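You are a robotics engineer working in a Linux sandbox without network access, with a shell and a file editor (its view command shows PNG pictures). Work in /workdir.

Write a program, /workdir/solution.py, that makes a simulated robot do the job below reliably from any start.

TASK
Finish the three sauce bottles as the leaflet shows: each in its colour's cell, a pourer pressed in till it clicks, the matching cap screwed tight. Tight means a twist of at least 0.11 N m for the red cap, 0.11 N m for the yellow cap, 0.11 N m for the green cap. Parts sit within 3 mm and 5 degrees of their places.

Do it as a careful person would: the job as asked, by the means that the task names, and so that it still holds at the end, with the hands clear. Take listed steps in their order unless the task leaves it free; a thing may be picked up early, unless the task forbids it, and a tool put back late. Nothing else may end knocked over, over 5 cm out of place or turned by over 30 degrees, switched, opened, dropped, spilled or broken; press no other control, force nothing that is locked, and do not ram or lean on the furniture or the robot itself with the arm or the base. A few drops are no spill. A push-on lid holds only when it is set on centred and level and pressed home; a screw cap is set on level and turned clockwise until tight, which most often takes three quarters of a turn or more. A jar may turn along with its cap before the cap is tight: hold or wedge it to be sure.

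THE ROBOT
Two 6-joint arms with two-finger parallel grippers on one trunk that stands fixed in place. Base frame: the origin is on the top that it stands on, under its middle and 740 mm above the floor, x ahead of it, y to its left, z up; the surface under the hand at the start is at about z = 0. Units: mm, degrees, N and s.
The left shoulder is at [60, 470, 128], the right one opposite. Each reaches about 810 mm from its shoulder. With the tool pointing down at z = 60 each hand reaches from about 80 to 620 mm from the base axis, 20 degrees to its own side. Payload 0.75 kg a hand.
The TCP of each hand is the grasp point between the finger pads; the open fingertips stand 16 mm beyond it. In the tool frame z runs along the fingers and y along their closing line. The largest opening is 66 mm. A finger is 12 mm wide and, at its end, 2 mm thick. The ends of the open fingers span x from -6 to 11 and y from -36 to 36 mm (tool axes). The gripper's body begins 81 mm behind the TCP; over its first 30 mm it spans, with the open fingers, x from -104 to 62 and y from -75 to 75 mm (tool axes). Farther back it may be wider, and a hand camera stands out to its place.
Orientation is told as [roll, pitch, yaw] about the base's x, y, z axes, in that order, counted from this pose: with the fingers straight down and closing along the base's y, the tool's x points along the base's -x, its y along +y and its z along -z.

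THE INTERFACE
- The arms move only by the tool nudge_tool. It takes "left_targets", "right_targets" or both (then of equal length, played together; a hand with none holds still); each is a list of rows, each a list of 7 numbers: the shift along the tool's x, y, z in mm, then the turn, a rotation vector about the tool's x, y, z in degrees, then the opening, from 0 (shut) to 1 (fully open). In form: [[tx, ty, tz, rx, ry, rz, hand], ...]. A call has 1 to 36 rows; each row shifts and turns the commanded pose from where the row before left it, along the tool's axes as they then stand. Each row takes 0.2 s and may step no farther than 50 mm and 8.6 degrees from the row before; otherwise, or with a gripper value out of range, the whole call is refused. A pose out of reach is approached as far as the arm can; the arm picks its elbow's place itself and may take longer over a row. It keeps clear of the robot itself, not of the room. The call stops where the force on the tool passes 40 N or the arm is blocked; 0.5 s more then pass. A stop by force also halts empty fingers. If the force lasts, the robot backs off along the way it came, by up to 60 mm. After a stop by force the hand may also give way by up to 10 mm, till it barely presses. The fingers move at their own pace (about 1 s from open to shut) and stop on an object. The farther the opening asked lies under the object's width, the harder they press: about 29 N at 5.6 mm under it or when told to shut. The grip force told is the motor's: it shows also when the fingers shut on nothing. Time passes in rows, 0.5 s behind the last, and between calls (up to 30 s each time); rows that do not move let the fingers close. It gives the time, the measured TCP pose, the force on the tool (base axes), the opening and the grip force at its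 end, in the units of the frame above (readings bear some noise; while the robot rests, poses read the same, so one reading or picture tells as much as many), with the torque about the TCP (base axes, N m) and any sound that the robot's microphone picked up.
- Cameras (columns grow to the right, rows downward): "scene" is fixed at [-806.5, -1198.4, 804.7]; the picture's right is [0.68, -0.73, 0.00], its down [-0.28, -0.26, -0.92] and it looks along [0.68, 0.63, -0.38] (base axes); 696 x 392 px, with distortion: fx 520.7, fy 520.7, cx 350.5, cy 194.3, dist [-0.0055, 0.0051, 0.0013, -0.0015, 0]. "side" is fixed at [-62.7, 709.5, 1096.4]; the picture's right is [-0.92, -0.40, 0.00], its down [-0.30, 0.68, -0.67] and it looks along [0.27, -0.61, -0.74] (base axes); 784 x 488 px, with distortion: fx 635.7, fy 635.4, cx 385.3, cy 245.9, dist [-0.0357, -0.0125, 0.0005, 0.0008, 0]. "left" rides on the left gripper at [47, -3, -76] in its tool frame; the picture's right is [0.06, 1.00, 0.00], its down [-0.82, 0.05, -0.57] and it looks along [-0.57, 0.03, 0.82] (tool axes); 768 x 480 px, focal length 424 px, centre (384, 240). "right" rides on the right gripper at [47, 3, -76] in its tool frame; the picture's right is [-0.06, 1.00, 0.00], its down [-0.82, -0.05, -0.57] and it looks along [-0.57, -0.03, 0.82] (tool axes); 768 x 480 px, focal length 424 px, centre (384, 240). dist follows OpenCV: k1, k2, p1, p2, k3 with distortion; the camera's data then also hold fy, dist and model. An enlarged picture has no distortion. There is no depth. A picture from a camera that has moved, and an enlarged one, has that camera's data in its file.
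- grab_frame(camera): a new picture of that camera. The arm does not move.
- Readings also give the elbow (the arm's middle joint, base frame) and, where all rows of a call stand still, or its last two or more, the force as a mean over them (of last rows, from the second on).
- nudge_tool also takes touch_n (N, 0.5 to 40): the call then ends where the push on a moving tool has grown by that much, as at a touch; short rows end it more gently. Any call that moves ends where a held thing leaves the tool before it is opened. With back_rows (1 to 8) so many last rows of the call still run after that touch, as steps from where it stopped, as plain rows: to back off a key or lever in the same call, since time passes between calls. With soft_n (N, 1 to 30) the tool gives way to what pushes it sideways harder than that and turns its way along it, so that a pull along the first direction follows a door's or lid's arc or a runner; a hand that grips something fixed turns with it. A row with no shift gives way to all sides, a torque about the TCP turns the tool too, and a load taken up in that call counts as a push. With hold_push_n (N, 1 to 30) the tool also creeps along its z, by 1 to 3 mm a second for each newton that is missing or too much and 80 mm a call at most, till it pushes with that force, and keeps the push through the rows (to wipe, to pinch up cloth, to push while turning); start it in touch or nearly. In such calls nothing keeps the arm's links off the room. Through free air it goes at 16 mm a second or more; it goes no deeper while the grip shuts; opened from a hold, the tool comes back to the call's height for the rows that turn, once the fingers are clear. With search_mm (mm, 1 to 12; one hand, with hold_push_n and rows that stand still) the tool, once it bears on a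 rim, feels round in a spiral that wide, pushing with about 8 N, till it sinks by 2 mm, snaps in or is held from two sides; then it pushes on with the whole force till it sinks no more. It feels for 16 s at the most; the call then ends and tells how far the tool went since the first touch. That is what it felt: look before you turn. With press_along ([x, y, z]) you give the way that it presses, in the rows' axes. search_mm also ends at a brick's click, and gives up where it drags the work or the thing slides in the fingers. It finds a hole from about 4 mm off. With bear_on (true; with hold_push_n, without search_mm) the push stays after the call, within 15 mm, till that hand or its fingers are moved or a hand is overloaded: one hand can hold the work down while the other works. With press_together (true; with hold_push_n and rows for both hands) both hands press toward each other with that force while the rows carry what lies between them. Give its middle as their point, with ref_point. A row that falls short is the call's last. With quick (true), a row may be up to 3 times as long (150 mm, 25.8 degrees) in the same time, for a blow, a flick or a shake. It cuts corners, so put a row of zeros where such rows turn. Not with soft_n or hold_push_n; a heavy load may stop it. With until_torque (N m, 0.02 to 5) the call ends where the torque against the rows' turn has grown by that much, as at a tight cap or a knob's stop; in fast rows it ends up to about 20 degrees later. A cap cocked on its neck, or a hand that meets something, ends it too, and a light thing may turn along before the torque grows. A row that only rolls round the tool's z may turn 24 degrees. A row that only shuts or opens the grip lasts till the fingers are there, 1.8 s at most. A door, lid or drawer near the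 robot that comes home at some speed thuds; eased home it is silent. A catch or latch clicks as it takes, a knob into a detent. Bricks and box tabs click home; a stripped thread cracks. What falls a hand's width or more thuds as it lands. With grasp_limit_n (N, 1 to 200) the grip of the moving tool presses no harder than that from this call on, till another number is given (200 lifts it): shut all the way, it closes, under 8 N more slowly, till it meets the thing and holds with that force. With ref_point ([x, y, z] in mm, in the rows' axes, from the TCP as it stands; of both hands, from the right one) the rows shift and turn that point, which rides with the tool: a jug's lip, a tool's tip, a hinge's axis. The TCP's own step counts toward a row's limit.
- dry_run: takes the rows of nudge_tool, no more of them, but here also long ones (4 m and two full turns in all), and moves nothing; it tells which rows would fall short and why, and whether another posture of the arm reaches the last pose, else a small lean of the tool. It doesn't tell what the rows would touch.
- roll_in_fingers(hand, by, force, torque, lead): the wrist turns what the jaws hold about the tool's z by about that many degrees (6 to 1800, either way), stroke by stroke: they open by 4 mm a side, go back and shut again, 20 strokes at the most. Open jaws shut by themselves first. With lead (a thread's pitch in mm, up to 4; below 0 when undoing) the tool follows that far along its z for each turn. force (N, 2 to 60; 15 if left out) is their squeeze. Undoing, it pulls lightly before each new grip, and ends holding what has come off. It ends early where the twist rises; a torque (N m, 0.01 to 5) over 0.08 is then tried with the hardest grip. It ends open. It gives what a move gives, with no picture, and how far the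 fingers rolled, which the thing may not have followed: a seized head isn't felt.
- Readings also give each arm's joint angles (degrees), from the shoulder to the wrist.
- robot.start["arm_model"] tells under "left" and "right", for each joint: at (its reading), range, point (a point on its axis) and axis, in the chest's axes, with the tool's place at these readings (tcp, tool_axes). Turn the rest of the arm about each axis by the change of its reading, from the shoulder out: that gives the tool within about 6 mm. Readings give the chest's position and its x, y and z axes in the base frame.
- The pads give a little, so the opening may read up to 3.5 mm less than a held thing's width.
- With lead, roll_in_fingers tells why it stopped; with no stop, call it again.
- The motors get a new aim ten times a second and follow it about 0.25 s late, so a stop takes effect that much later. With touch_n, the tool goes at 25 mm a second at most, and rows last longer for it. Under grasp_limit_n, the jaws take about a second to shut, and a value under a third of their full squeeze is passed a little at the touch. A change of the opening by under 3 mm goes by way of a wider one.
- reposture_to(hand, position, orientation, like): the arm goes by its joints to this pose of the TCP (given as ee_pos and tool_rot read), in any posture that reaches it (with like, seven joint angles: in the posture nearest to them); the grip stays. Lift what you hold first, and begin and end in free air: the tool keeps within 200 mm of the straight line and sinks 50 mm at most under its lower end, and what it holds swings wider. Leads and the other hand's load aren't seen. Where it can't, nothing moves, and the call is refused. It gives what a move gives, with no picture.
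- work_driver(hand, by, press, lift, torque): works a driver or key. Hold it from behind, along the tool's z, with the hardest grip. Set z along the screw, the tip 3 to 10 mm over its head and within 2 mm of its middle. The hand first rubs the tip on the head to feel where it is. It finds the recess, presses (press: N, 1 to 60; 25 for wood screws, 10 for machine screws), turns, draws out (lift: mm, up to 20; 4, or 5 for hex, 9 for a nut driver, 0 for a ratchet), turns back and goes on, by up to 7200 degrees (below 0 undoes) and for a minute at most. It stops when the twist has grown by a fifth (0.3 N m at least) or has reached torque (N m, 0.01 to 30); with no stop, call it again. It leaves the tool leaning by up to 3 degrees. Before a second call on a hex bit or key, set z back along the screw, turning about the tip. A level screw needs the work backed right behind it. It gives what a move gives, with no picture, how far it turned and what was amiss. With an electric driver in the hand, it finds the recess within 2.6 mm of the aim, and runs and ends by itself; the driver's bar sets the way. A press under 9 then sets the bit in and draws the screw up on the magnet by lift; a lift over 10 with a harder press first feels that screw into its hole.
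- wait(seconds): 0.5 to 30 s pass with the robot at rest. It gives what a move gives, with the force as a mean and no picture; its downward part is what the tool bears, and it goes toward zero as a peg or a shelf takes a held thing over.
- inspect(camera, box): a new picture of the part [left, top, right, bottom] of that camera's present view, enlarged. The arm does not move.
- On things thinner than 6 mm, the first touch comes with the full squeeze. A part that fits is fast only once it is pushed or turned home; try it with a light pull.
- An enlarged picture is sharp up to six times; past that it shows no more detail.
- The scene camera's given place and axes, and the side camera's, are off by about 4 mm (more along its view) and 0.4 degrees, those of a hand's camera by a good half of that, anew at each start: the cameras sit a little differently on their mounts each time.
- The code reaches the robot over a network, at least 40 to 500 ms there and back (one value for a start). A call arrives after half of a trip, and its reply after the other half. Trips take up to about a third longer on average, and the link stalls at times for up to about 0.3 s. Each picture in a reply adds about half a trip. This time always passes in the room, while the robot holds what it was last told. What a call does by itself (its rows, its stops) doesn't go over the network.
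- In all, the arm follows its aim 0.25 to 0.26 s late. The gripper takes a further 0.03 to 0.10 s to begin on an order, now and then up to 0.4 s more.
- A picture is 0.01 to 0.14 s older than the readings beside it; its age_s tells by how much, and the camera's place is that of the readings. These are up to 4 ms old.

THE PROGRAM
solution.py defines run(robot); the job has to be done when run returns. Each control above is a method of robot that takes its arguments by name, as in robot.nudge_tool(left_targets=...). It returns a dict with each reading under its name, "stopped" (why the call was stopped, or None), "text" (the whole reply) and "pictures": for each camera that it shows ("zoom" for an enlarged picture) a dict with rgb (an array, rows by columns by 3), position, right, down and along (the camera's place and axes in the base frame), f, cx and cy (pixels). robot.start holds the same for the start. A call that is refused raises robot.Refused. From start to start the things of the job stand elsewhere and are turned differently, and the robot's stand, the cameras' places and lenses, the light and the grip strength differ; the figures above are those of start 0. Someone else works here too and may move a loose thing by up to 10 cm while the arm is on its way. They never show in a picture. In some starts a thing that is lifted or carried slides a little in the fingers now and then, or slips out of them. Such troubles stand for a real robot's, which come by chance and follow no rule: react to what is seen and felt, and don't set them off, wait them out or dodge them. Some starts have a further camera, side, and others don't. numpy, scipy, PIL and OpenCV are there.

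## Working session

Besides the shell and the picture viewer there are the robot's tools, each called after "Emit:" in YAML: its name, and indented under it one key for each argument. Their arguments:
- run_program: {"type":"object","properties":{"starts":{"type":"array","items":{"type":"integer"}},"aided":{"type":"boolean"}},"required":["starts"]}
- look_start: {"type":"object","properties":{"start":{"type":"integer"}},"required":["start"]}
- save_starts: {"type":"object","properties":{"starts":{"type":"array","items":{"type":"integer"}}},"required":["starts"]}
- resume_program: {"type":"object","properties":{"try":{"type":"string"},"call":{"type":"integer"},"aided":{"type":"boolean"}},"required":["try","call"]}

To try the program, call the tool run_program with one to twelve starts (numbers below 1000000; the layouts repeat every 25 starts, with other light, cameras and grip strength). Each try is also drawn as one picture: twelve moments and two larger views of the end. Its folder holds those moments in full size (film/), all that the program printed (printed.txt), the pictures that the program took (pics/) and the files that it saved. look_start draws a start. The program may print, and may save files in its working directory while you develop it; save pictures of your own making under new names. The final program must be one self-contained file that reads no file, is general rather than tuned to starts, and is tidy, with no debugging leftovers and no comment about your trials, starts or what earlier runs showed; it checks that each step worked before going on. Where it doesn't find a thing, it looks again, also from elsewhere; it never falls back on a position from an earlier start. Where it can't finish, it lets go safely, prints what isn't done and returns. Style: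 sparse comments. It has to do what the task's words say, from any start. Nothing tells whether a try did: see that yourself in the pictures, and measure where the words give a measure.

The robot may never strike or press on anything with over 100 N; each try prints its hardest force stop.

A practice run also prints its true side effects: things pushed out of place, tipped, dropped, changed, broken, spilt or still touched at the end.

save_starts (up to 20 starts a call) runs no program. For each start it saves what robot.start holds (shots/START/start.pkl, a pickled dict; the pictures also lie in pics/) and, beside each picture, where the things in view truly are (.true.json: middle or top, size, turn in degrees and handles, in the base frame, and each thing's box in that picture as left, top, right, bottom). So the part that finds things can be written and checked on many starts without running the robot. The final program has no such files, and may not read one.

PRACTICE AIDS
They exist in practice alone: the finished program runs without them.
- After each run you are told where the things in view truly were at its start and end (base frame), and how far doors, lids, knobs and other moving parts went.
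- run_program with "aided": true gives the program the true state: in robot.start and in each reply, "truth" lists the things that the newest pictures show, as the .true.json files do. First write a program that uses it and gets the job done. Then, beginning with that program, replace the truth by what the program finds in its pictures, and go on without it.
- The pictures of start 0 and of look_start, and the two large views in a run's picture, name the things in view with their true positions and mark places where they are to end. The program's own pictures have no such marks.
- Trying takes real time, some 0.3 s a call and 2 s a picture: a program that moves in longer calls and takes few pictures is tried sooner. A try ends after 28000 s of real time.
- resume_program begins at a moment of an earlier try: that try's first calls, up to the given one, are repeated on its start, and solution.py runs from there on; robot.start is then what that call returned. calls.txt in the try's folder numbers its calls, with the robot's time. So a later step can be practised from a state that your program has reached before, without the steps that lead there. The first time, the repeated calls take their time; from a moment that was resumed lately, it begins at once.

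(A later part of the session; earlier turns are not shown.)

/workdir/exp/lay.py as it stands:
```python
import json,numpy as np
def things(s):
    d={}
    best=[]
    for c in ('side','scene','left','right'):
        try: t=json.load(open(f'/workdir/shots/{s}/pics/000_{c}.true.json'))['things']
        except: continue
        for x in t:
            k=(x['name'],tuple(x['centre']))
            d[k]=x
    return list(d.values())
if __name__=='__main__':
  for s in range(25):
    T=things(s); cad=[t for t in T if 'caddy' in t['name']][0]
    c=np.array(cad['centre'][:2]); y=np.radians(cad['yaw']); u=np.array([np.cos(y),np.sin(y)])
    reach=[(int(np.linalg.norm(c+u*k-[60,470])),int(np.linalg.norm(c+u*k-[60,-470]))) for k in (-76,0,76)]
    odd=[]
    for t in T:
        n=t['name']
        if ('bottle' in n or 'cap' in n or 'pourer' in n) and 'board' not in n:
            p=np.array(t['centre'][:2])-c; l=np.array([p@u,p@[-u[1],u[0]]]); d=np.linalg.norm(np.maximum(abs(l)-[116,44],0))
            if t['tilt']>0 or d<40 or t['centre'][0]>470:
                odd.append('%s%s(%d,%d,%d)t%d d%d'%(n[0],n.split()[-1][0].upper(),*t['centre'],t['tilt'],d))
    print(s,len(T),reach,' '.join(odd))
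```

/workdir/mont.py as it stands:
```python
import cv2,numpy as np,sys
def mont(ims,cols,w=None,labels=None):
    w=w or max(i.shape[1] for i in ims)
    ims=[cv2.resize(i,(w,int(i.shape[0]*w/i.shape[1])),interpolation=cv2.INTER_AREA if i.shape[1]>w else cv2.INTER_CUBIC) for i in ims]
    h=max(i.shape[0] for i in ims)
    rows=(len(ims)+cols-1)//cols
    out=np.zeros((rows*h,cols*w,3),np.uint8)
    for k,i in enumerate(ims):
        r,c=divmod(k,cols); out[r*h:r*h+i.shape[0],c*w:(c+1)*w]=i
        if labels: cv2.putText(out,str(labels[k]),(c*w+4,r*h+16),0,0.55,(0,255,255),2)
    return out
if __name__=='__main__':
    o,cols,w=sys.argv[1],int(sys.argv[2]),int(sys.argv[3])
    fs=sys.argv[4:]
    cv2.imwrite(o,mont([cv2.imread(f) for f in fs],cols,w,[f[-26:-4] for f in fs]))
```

View /workdir/start0/pics/000_side.png

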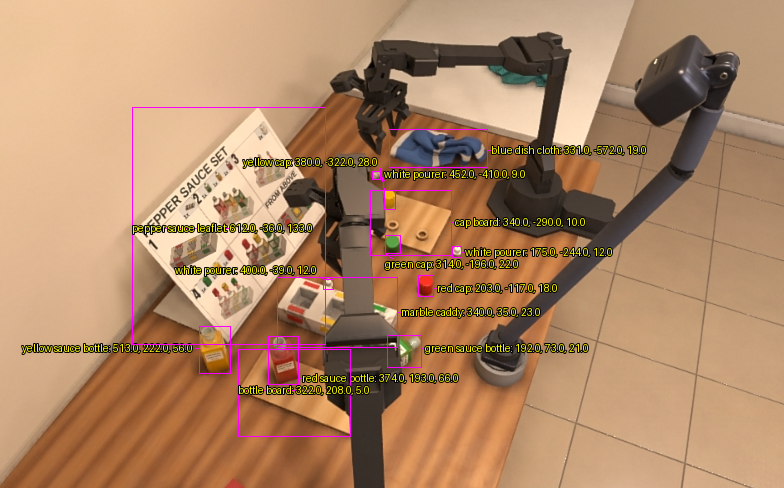

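```bash
cd /workdir && python3 exp/lay.py; cat runs/008_start4/out.txt | head -80; ls runs/003_start0 runs/003_start0/pics runs/004_start3/pics | head -60; ls v | head -100
```

```text
0 14 [(561, 618), (517, 577), (481, 543)] yB(513,222,56)t0 d152 gB(192,73,21)t90 d31 wP(452,-410,9)t109 d402 wP(400,-39,12)t0 d31 gC(314,-196,22)t21 d186
1 14 [(436, 664), (390, 638), (354, 621)] wP(426,-237,11)t69 d328 gC(362,-25,15)t90 d113
2 14 [(524, 483), (589, 409), (657, 335)] yC(268,-270,15)t90 d56
3 13 [(477, 609), (542, 542), (609, 477)] gB(188,345,21)t90 d249 wP(312,-385,9)t109 d269
4 13 [(528, 557), (520, 501), (523, 451)] wP(283,-142,22)t4 d87 gC(515,-191,18)t0 d223
5 14 [(645, 466), (611, 426), (585, 397)] yB(385,390,21)t90 d453 wP(325,-21,12)t0 d39 gC(506,-307,18)t0 d193
6 14 [(370, 711), (430, 640), (493, 571)] rB(355,512,28)t90 d276
7 13 [(535, 528), (604, 463), (674, 401)] rB(417,51,21)t90 d64 gB(364,310,21)t90 d274 wP(381,-59,12)t0 d27 gC(436,-223,15)t90 d86
8 14 [(538, 601), (498, 562), (468, 531)] gB(390,292,21)t90 d208 wP(385,-43,12)t0 d37
9 13 [(437, 593), (497, 518), (562, 443)] yB(541,317,21)t90 d299 gB(312,382,28)t90 d259 gC(237,-145,18)t0 d39
10 14 [(615, 531), (551, 592), (491, 656)] gB(516,288,56)t0 d170
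11 13 [(449, 618), (514, 550), (582, 483)] gB(213,154,21)t90 d55 wP(378,81,12)t0 d24
12 13 [(590, 527), (663, 480), (737, 442)] wP(468,-388,11)t69 d174
13 14 [(419, 569), (493, 526), (567, 491)] yB(550,209,21)t90 d304 wP(508,-305,12)t0 d293 rC(419,-181,15)t90 d140
14 14 [(449, 618), (514, 550), (582, 483)] rB(345,158,54)t48 d22 yB(332,397,28)t90 d261 wP(383,35,12)t0 d29
15 13 [(754, 398), (695, 461), (639, 527)] rB(317,-15,21)t90 d52
16 14 [(479, 494), (441, 563), (414, 633)] wP(262,-245,9)t109 d205
17 14 [(600, 423), (602, 483), (614, 547)] 
18 14 [(585, 552), (522, 615), (463, 680)] yB(372,385,21)t90 d213 wP(303,16,12)t0 d32 yC(474,-268,18)t0 d214
19 15 [(506, 463), (547, 469), (595, 488)] yB(420,37,21)t90 d78 rC(302,-226,16)t90 d121 wP(459,-415,12)t4 d318 wP(482,-375,12)t0 d289
20 14 [(659, 391), (587, 453), (516, 520)] 
21 13 [(523, 556), (591, 492), (660, 432)] yB(390,343,21)t90 d283
22 13 [(465, 610), (529, 541), (596, 475)] gB(142,310,21)t90 d228 yC(385,-354,15)t90 d245
23 13 [(449, 618), (514, 550), (582, 483)] wP(396,-341,9)t109 d248
24 14 [(676, 422), (602, 473), (529, 530)] gB(417,58,21)t90 d76 wP(492,-383,12)t0 d229
 15 left fingers [-1.8  -0.92 -0.5 ] tool offset [1.11 1.04 1.06] bias [ 0.26  0.17 -0.09]
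 28 right fingers [ 1.95 -1.37  1.84] tool offset [-3.24  1.32 -2.36] bias [1.06 0.28 1.03]
 34 fit bottle [ 4.72  0.02 -0.27 -0.14 -0.46  0.28] 164 0.6612903225806451 [0.17 0.12 0.27 0.15 0.18 0.5 ] 0.030994636988065642
 37 settle pre True 1 from [-1.2   1.01 -1.56  0.35  0.47 -0.13] to [-0.07  0.43 -0.02 -0.    0.09  0.47]
 38 at grasp [ 0.2   0.84  0.9  -0.12 -0.2  -0.27]
 39 gap 41.8
 41 inhand bottle [-0.4  -0.11 69.37] [ 0.23  0.44 -0.41  0.22 -0.08  0.28] 46 0.42990654205607476 [0.13 0.17 0.18 0.16 0.17 0.64]
 44 inhand bottle [-4.32  3.25 68.38] [-3.93  3.36 -1.   -2.16 -3.31  1.27] 52 0.5098039215686274 [0.15 0.23 0.18 0.16 0.2  0.66]
 47 settle entry True 3 from [ 0.11  0.42 10.29 -2.35 -3.16 -0.96] to [-0.27  0.2  -1.01  0.21  0.11  0.06]
 48 down -4 [ 1.43 -0.75 -2.02 -0.19 -0.26  0.1 ] [  5.  -12.9   8. ]
 49 down -20 [  2.54  -0.2  -19.2   -0.52  -0.29  -0.16] [ 4.5 -8.5  3.7]
 50 down -35 [  2.13   0.52 -32.94  -0.25  -0.41   0.01] [ 7.4 -7.4  9.2]
 52 up [ 1.82  0.14 51.75 -0.1  -0.45  0.29]
 57 cal left incell [-0.13  0.1   0.01 -0.02 -0.   -0.03] 126
 59 cal left incell [-0.14  0.07  0.19  0.06 -0.04  0.01] 130
 59 fit incell [-0.47  0.24  0.49  0.12 -0.06  1.02] 82 0.44808743169398907 [0.25 0.32 0.26 0.34 0.33 0.76] -0.20534162404007403
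 59 in caddy [ 0.06 -0.22 12.49]
 62 test [300, -350, 150] [-0.03 -0.13 -0.62 -0.05  0.15  0.27]
 63    it [-1.21  1.74 -0.61  0.42  0.04 -0.15]
 64    it [ 0.86 -0.56  1.08 -0.03 -0.17 -0.16]
 65    it [-0.04 -0.33 -0.1   0.08  0.1   0.35]
 66    it [-0.62  0.72  0.2  -0.07  0.14 -0.16]
 67    dn [ 0.46 -0.65  0.01 -0.07  0.14 -0.26]
 68    dn [-0.23 -0.05 -0.69  0.07  0.1   0.24]
 69    dn [-0.42  0.1   0.8  -0.13 -0.22  0.21]
 70    dn [ 0.99  0.17 -0.14 -0.19 -0.13 -0.21]
 71    up [ 0.35 -1.04 -0.48  0.28 -0.14 -0.08]
 72    up [-0.72  0.62  0.39 -0.12  0.01 -0.06]
 74 test [200, -330, 100] [-1.1   0.4   0.16 -0.09 -0.03  0.47]
 75    it [ 0.71  0.11 -0.81  0.03 -0.22 -0.26]
 76    it [-0.21 -0.08  0.99  0.12 -0.09  0.25]
 77    it [-0.01 -0.06  0.23 -0.04  0.18  0.05]
 78    it [ 0.22  0.91 -0.76 -0.15  0.15 -0.15]
 79    dn [-0.12 -0.96 -0.76 -0.15  0.15 -0.16]
 80    dn [-0.6   0.01 -0.09  0.12 -0.09  0.34]
 81    dn [ 0.22  0.2   1.16 -0.01 -0.03  0.02]
 82    dn [ 0.45 -0.11 -0.39  0.1  -0.12 -0.31]
 83    up [ 0.51  0.11 -0.29 -0.17  0.24  0.12]
 84    up [-0.57  0.98  0.51 -0.11 -0.04  0.15]
 86 test [450, -300, 120] [-0.38  1.55  0.29 -0.01 -0.08 -0.01]
 87    it [-0.6   0.06  0.37  0.19 -0.32  0.07]
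 88    it [ 0.21  0.47 -0.66 -0.04  0.24 -0.33]
 89    it [ 0.12  0.25  0.01 -0.19 -0.15  0.37]
 90    it [-0.3  -0.21 -1.66  0.16  0.31 -0.13]
 91    dn [ 0.4  -0.52  0.42  0.14  0.09 -0.03]
 92    dn [ 0.11  0.04  0.02 -0.21 -0.15 -0.03]
 93    dn [ 0.31  0.33  1.61 -0.14 -0.34 -0.04]
 94    dn [ 0.11 -1.04 -0.23  0.04  0.04  0.03]
 95    up [-0.36  1.55 -2.1  -0.02  0.46  0.15]
 96    up [ 0.09 -0.91 -1.15  0.03  0.37 -0.23]
 96 unreachable [380. -40. 230.]
 97 test [380, -40, 180] [ 0.01  0.34 -0.27 -0.35 -0.81 -0.5 ]
 98    it [-0.84  1.54 -0.44 -0.2  -0.01  0.18]
 99    it [-0.08 -0.06 -1.95  0.02  0.16 -0.12]
100    it [-0.28 -0.36 -0.65  0.02  0.16 -0.02]
101    it [-0.05  0.34 -0.03 -0.3   0.01 -0.01]
102    dn [ 1.2  -0.36 -1.95  0.02  0.16 -0.12]
103    dn [-0.79  0.43  1.3   0.15 -0.36  0.16]
104    dn [ 0.56 -0.67  0.7   0.19 -0.06 -0.15]
105    dn [0.13 0.04 0.71 0.02 0.07 0.13]
106    up [-0.36 -0.77  2.69  0.29 -0.07  0.04]
107    up [-0.58 -0.17  0.43 -0.03 -0.23  0.17]
109 test [350, -150, 140] [-0.26 -1.32 -1.71  0.3   0.64 -0.49]
110    it [-0.21  1.4   0.22  0.07 -0.31  0.41]
111    it [-0.5  -1.15 -0.57  0.1   0.01 -0.22]
112    it [ 0.14  1.12  0.54 -0.05 -0.    0.27]
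113    it [ 0.42 -0.27  0.23 -0.12 -0.07 -0.14]
114    dn [-0.05 -0.6  -0.25 -0.13 -0.08 -0.15]
115    dn [-0.14 -0.6   2.35 -0.13 -0.08 -0.15]
116    dn [-0.34 -0.8  11.15 -0.13 -0.08 -0.15]
117    dn [-0.44 -0.8  25.86 -0.2  -0.01 -0.15]
118    up [-0.54 -0.91 15.66 -0.2  -0.01 -0.15]
119    up [ 0.21 -0.29 -2.33 -0.29  0.33  0.04]
121 test [300, -200, 140] [ 0.67 -0.39  0.06 -0.27 -0.22 -0.15]
122    it [-0.12  0.84 -0.79  0.01  0.21  0.04]
123    it [ 0.46 -0.17  0.56  0.16 -0.21  0.03]
124    it [-1.02  0.44  0.49  0.01  0.07  0.04]
125    it [-0.03 -0.07 -0.52 -0.06 -0.15  0.03]
126    dn [ 0.64 -0.74  0.61 -0.06  0.28  0.04]
127    dn [-0.41  0.62 -0.91 -0.06 -0.15  0.02]
runs/003_start0:
calls.txt
film
film.png
pics
printed.txt
solution.py

runs/003_start0/pics:
000_left.json
000_left.png
000_right.json
000_right.png
000_scene.json
000_scene.png
000_side.json
000_side.png
002_left.json
002_left.png
003_zoom.json
003_zoom.png
004_zoom.json
004_zoom.png
005_zoom.json
005_zoom.png
006_zoom.json
006_zoom.png

runs/004_start3/pics:
000_left.json
000_left.png
000_right.json
000_right.png
000_scene.json
000_scene.png
000_side.json
000_side.png
001_left.json
001_left.png
002_right.json
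002_right.png
007_left.json
007_left.png
009_left.json
009_left.png
012_left.json
012_left.png
014_left.json
014_left.png
017_left.json
017_left.png
019_left.json
019_left.png
022_left.json
022_left.png
024_left.json
024_left.png
026_left.json
026_left.png
029_left.json
a.jpg
a.png
b.jpg
b.png
cloth0.png
cloth1.png
cloth13.png
cloth14.png
cloth19.png
cloth22.png
cloth6.png
cloth9.png
o1.txt
o2.txt
```

```bash
cd /workdir && python3 mont.py v/a.png 2 760 runs/003_start0/pics/003_zoom.png runs/003_start0/pics/004_zoom.png runs/003_start0/pics/005_zoom.png runs/003_start0/pics/006_zoom.png; sed -n 80,140p runs/008_start4/out.txt; cat runs/009_start4/out.txt | head -70; sed -n '/^def run/,$p' runs/009_start4/solution.py
```

```text
127    dn [-0.41  0.62 -0.91 -0.06 -0.15  0.02]
128    dn [ 0.85 -0.54  1.23  0.07  0.28 -0.37]
129    dn [-0.69  0.63 -1.15 -0.2  -0.16  0.39]
130    up [ 1.06 -0.86 -0.88 -0.06 -0.15 -0.1 ]
131    up [-1.52  1.56  0.31  0.22  0.43  0.35]
136 cal right pourer [-0.19 -0.21  0.28  0.04  0.08  0.01] 108
138 fit pourer [-1.08  0.12  0.86  0.17  0.49 -2.79] 78 0.639344262295082 [0.13 0.17 0.27 1.21 1.07 6.73] 0.09061296519416616
143 settle pre True 3 from [ 0.75  0.14  4.99 -0.02  0.24 -0.34] to [ 0.48 -0.39  0.08 -0.1  -0.22 -0.26]
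144 at grasp [-0.62  0.37  1.63  0.15  0.11  0.34]
145 gap 12.3
148 inhand pourer [ 4.79  0.3  25.32] [ 1.53  0.61 -2.43 -0.94  3.23  0.31] 28 0.8 [0.26 0.3  0.87 1.37 1.46 2.79]
151 inhand pourer [ 4.63  0.31 26.33] [-0.16  0.01  1.01 -0.29  0.07 -0.38] 22 0.6285714285714286 [0.24 0.38 1.05 1.44 1.92 2.84]
153 settle entry True 2 from [-0.6   1.62  1.49 -0.76  0.42  0.25] to [ 0.36 -0.12 -0.99 -0.08 -0.02 -0.17]
154 down -1 [-0.25  0.1  -0.57 -0.04  0.3   0.13] [2.  4.2 6. ]
155 down -4 [ 0.14  0.19 -3.48  0.01  0.17  0.12] [1.9 6.  5.8]
156   >> nudge_tool None | heard: snap
156 down -7 [-0.54  0.17 -7.6  -0.17 -0.43 -0.3 ] [ 5.  15.2 11.5]
157 down -9 [ 1.22  0.08 -7.32  0.42  0.09  0.12] [ 4.7 16.1 14.3]
158 push 0 [ 1.2  -0.22 -7.35  0.73  0.05  0.22] [ 4.96 15.67 14.06]
159 push 1 [ 1.51  0.17 -7.26  0.91 -0.03  0.21] [ 4.21 12.46 15.91]
160 push 2 [ 1.5   0.07 -7.29  1.18 -0.16  0.21] [ 4.33 12.98 17.17]
161 push 3 [ 1.4  -0.04 -7.32  1.5  -0.2   0.21] [ 3.74 12.19 19.16]
162 push 4 [ 1.39 -0.15 -7.34  1.77 -0.33  0.21] [ 3.41 10.98 20.49]
163 push 5 [ 1.4  -0.05 -7.46  1.95 -0.41  0.2 ] [ 3.26  9.97 21.76]
164 push 6 [ 1.49  0.04 -7.49  2.22 -0.54  0.2 ] [ 2.93  8.4  23.28]
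165 push 7 [ 1.6   0.24 -7.51  2.4  -0.63  0.2 ] [ 2.27  7.52 24.73]
166 push 8 [ 1.59  0.13 -7.63  2.67 -0.75  0.2 ] [ 2.37  9.01 26.66]
167 push 9 [ 1.7   0.33 -7.64  2.76 -0.8   0.2 ] [ 1.53  6.14 29.09]
168 eased [ 0.17 -2.42 -7.64  0.69  0.19  0.22] [ -7.37 -15.77  -4.44]
170 up [ 0.11  2.38 36.82 -0.13 -0.34 -0.13]
177 cal right seated [ 0.09 -0.35 -0.12 -0.02 -0.08 -0.02] 128
177 fit seated [ 0.22  0.8  -0.36  1.03 -0.06 -6.33] 48 0.384 [0.13 0.25 0.34 1.6  1.14 7.55] 0.4930982248831994
184 fit cap [-1.82  0.41 -0.26 -0.44  0.62 -0.99] 123 0.7192982456140351 [0.12 0.13 0.24 0.54 0.56 3.86] 0.4744254012254814
186 settle pre True 0 from [-0.08 -0.01  1.97  0.14  0.05 -0.11] to [-0.08 -0.01  1.97  0.14  0.05 -0.11]
187 at grasp [-0.54  0.4  -0.75  0.12 -0.   -0.16]
188 gap 30.4
190 inhand cap [ 0.14  0.04 19.56] [ 0.5   0.75 -1.9   0.19 -0.62  0.05] 46 0.8846153846153846 [0.51 0.48 0.88 1.35 1.38 2.49]
193 inhand cap [-0.1   0.22 19.7 ] [-0.24  0.18  0.14  0.26 -0.33 -0.2 ] 33 0.6346153846153846 [0.56 0.57 1.02 1.6  1.45 2.57]
198 settle entry True 5 from [ 2.35 -0.7   6.2  -0.17  0.05  0.37] to [ 0.26 -0.39  1.36  0.1  -0.1   0.06]
199 down 10 [-0.65  0.72 10.41 -0.03  0.32  0.06] [0.6 1.6 6.1] [  67.28   30.23   60.73   -0.21   87.73 -157.92]
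200 down 4 [ 0.62 -0.39  0.3  -0.32 -0.1   0.03] [4.2 8.6 4.4] [  67.3    30.26   62.6    -0.71   85.92 -157.86]
201 down 1 [-0.48  0.12 -1.1  -0.11  0.11  0.03] [ 6.5 16.2  3.7] [  67.32   30.2    62.98   -0.44   85.49 -157.85]
202 down -2 [ 0.12  0.42 -1.41 -0.04  0.03 -0.17] [ 7.3 16.8  3.9] [  67.29   30.25   62.96   -0.48   85.37 -157.68]
203 down -5 [-0.29 -0.38 -5.2  -0.1   0.11  0.23] [ 7.1 19.3  2.9] [  67.28   30.17   63.82   -0.43   84.68 -158.09]
204 down -8 [ 0.21  0.12 -6.22  0.03 -0.04 -0.08] [ 6.4 16.7  3.7] [  67.28   30.19   63.98   -0.51   84.32 -157.78]
start [258.9, -2.8, 137.3] [5.5, 15.4, 3.4] [-0.29, 0.23, 0.01] 30.8 -158.0 [] [([261.0, -10.0, 68.0], -68.0, 0), ([262.0, -9.0, 135.0], 91.0, 0)]
down [258.8, -2.9, 135.0] [6.6, 18.0, 6.0] [-0.38, 0.16, 0.02] 30.8 -158.0 [] 
down [258.8, -3.0, 135.0] [6.6, 17.5, 8.7] [-0.49, 0.21, 0.02] 30.8 -158.0 [] 
down [258.9, -3.0, 135.0] [6.9, 15.4, 10.3] [-0.49, 0.2, -0.01] 30.8 -158.0 [] 
turn 20 [259.0, -3.1, 134.9] [2.0, 5.7, 1.6] [-0.08, 0.01, 0.07] 30.8 -138.1 [] 
turn 40 [259.2, -3.4, 134.7] [4.4, 9.3, 5.9] [-0.32, -0.08, 0.06] 30.8 -118.4 [] 
turn 60 [258.9, -3.5, 134.4] [3.9, 10.4, 5.5] [-0.34, -0.09, 0.04] 30.7 -98.3 [] 
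turn 80 [258.7, -3.3, 134.1] [1.3, 2.1, 0.2] [0.2, -0.03, 0.07] 30.7 -78.1 [] [([262.0, -9.0, 68.0], -70.0, 0), ([262.0, -9.0, 132.0], 11.0, 0)]
turn 100 [258.6, -3.4, 134.0] [-0.3, 0.2, -0.7] [0.23, -0.02, 0.04] 30.7 -57.9 [] 
turn 120 [258.7, -3.4, 133.9] [3.2, 8.1, 6.0] [-0.4, 0.18, 0.06] 30.7 -38.0 [] 
turn 140 [258.7, -3.3, 133.8] [-2.7, -4.8, -3.6] [0.3, 0.0, 0.06] 30.7 -18.1 [] 
turn 160 [258.9, -3.3, 133.7] [4.8, 10.0, 6.3] [-0.42, 0.24, 0.06] 30.7 2.0 [] [([262.0, -9.0, 68.0], -71.0, 1), ([263.0, -9.0, 131.0], -70.0, 1)]
turn 180 [259.3, -3.7, 133.8] [-2.2, -7.6, -4.8] [0.32, -0.1, 0.08] 30.7 21.9 [] 
turn 200 [259.7, -4.2, 133.8] [-3.6, -6.5, -2.9] [0.02, -0.27, 0.05] 30.7 41.6 [] 
turn 220 [259.9, -4.3, 133.5] [-3.3, -5.5, -3.4] [0.07, -0.21, 0.05] 30.5 61.5 [] 
turn 240 [259.9, -4.3, 133.3] [4.1, 9.7, 5.1] [-0.67, 0.16, 0.06] 30.5 81.9 [] [([262.0, -10.0, 69.0], -70.0, 2), ([264.0, -11.0, 131.0], -150.0, 2)]
turn 260 [259.5, -4.6, 133.0] [2.8, 5.6, 2.5] [-0.45, 0.11, 0.05] 30.5 101.9 [] 
turn 280 [258.8, -4.2, 132.9] [2.7, 10.2, 4.4] [-0.57, 0.15, 0.04] 30.5 121.8 [] 
turn 300 [258.5, -3.4, 132.5] [3.8, 11.3, 5.6] [-0.5, 0.18, 0.04] 30.5 141.8 [] 
turn 320 [258.4, -3.9, 132.4] [2.2, 4.4, 0.0] [-0.2, 0.21, 0.04] 30.5 162.0 [] [([261.0, -10.0, 68.0], -71.0, 0), ([262.0, -10.0, 130.0], 130.0, 0)]
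regrip [258.8, -3.1, 133.2] [0.2, 2.2, 0.3] [0.08, -0.14, -0.05] 30.2 -157.6 [] [([261.0, -10.0, 68.0], -71.0, 0), ([261.0, -10.0, 129.0], 130.0, 0)]
turn 340 [259.6, -3.6, 132.9] [0.8, 3.1, 0.3] [0.07, -0.21, 0.0] 30.2 -138.2 [] 
turn 360 [260.0, -4.3, 132.9] [0.0, 0.8, 0.2] [0.09, -0.26, 0.08] 29.7 -118.3 [] 
turn 380 [260.1, -4.5, 132.8] [0.6, 0.4, 0.4] [-0.04, 0.05, 0.06] 29.7 -98.2 [] 
turn 400 [259.9, -4.9, 133.1] [3.2, 7.5, 2.2] [-0.51, 0.14, 0.07] 29.7 -78.0 [] [([262.0, -9.0, 69.0], -69.0, 1), ([262.0, -10.0, 129.0], 51.0, 1)]
turn 420 [259.1, -4.7, 132.7] [3.5, 9.1, 2.3] [-0.53, 0.16, 0.04] 29.7 -58.2 [] 
turn 440 [258.6, -4.6, 132.2] [2.7, 6.6, 1.3] [-0.27, 0.17, 0.04] 29.7 -38.0 [] 
turn 460 [258.3, -4.5, 132.1] [-2.4, -4.7, 0.1] [0.0, 0.14, 0.01] 29.7 -18.0 [] 
turn 480 [257.8, -4.4, 132.2] [-3.0, -4.5, 0.1] [0.01, 0.14, 0.06] 29.7 2.1 [] [([262.0, -9.0, 69.0], -70.0, 0), ([262.0, -9.0, 128.0], -29.0, 0)]
turn 500 [257.6, -4.2, 132.2] [-1.4, -1.5, 0.7] [-0.25, 0.05, 0.07] 29.7 21.7 [] 
turn 520 [257.7, -4.0, 132.2] [-0.1, -1.5, -0.5] [-0.22, 0.23, 0.06] 29.7 42.1 [] 
turn 540 [257.9, -4.1, 132.0] [4.5, 11.7, 3.3] [-0.43, 0.12, 0.06] 29.7 61.6 [] 
turn 560 [258.0, -4.3, 131.8] [3.5, 9.0, 2.3] [-0.51, 0.11, 0.05] 29.7 81.8 [] [([262.0, -10.0, 69.0], -69.0, 1), ([263.0, -11.0, 128.0], -108.0, 1)]
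turn 580 [258.0, -4.4, 131.7] [-2.3, -4.9, -0.2] [0.03, 0.16, 0.08] 29.7 102.0 [] 
turn 600 [257.9, -4.4, 131.6] [-0.3, -1.2, 0.4] [-0.27, 0.06, 0.04] 29.7 121.8 [] 
turn 620 [257.8, -4.4, 131.6] [-3.8, -9.6, -0.8] [0.22, 0.07, 0.08] 29.6 141.9 [] 
turn 640 [257.6, -4.2, 131.7] [-2.1, -4.3, -0.1] [-0.08, 0.13, 0.07] 29.6 162.1 [] [([261.0, -10.0, 69.0], -70.0, 2), ([261.0, -12.0, 128.0], 172.0, 2)]
regrip [259.0, -3.6, 133.5] [-1.2, -1.2, 0.2] [0.19, -0.06, -0.01] 29.7 -157.6 [] [([262.0, -9.0, 68.0], -69.0, 1), ([262.0, -10.0, 127.0], 172.0, 1)]
turn 660 [259.2, -3.8, 133.3] [2.2, 6.2, 1.7] [-0.15, -0.14, 0.06] 29.7 -138.2 [] 
turn 680 [259.3, -4.6, 133.2] [-5.3, -13.1, -1.4] [0.35, -0.05, 0.03] 29.7 -117.9 [] 
turn 700 [259.1, -4.8, 133.0] [3.8, 9.5, 4.5] [-0.66, 0.07, 0.08] 29.7 -98.3 [] 
turn 720 [258.8, -4.7, 132.9] [-0.7, -1.2, 0.1] [-0.35, 0.09, 0.25] 29.7 -78.9 [] [([261.0, -10.0, 68.0], -71.0, 1), ([262.0, -10.0, 126.0], 93.0, 1)]
tight 3 [258.6, -4.4, 132.9] [-0.3, -0.5, -0.2] [-0.5, 0.11, 0.23] 29.7 -75.8 [] 
tight 6 [258.4, -4.2, 132.9] [1.2, 2.2, -0.2] [-0.59, 0.09, 0.33] 29.7 -73.4 [] 
tight 9 [258.9, -4.3, 132.9] [1.2, 2.3, 2.4] [-0.39, 0.05, 0.47] 30.3 -70.4 [] 
tight 12 [259.6, -5.0, 132.6] [5.4, 9.9, 4.9] [-0.41, 0.16, 0.38] 30.4 -67.3 [] [([261.0, -10.0, 68.0], -72.0, 0), ([261.0, -9.0, 126.0], 87.0, 0)]
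tight 15 [260.1, -5.3, 132.7] [4.0, 7.2, 6.3] [-0.29, -0.02, 0.24] 30.0 -63.7 [] 
tight 18 [260.4, -5.3, 133.0] [3.2, 5.3, 6.2] [-0.1, -0.05, 0.38] 29.6 -61.1 [] 
tight 21 [260.6, -5.5, 133.1] [3.2, 4.5, 5.3] [-0.14, 0.02, 0.32] 29.4 -57.9 [] 
tight 24 [260.7, -5.7, 133.3] [2.9, 3.8, 5.5] [-0.06, 0.06, 0.38] 28.9 -55.5 [] [([261.0, -8.0, 69.0], -71.0, 2), ([261.0, -7.0, 126.0], 88.0, 2)]
off [258.2, -6.8, 187.3] [-3.3, -7.5, -7.8] [0.31, -0.09, 0.06] 46.4 -53.8 [] [([261.0, -10.0, 68.0], -70.0, 0), ([261.0, -10.0, 126.0], 89.0, 0)]
def run(robot):
    f=open('out.txt','w')
    def go(rows,tag,pic=False,**kw):
        r=robot.nudge_tool(right_targets=rows,**kw)
        extra=[l for l in r['text'].split('\n') if not l.startswith(('left','right','clock','chest','stops so'))]
        t=''
        if pic: t=[(x['centre'],x['yaw'],x['tilt']) for x in robot.grab_frame(camera='right')['truth'] if x['name'] in('yellow cap','yellow sauce bottle')]
        print(tag,r['right_ee_pos'],r['right_force'],r['right_ft_torque'],r['right_finger_gap'],r['right_joint angles'][6],extra,t,file=f,flush=True)
        return r
    go([[0,0,0,0,0,0,0]],'start',True)
    for i in range(3): go([[0,0,1.5,0,0,0,0]]*2,'down')
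    total=0
    for stroke in range(3):
        for i in range(16):
            r=go([[0,0,.04,0,0,5,0]]*4,'turn %d'%(total+20),i%4==3); total+=20
            if abs(r['right_ft_torque'][2])>.17: break
        else:
            go([[0,0,0,0,0,0,.62]]*2+[[0,0,0,0,0,-20,.62]]*16+[[0,0,0,0,0,0,0]]*2,'regrip',True); continue
        break
    for i in range(12):
        r=go([[0,0,0,0,0,1.5,0]]*2,'tight %d'%(3*i+3),i%4==3)
        if r['right_finger_gap']<29: break
    go([[0,0,0,0,0,0,.7]]*2+[[0,0,-10,0,0,0,.7]]*6,'off',True)
```

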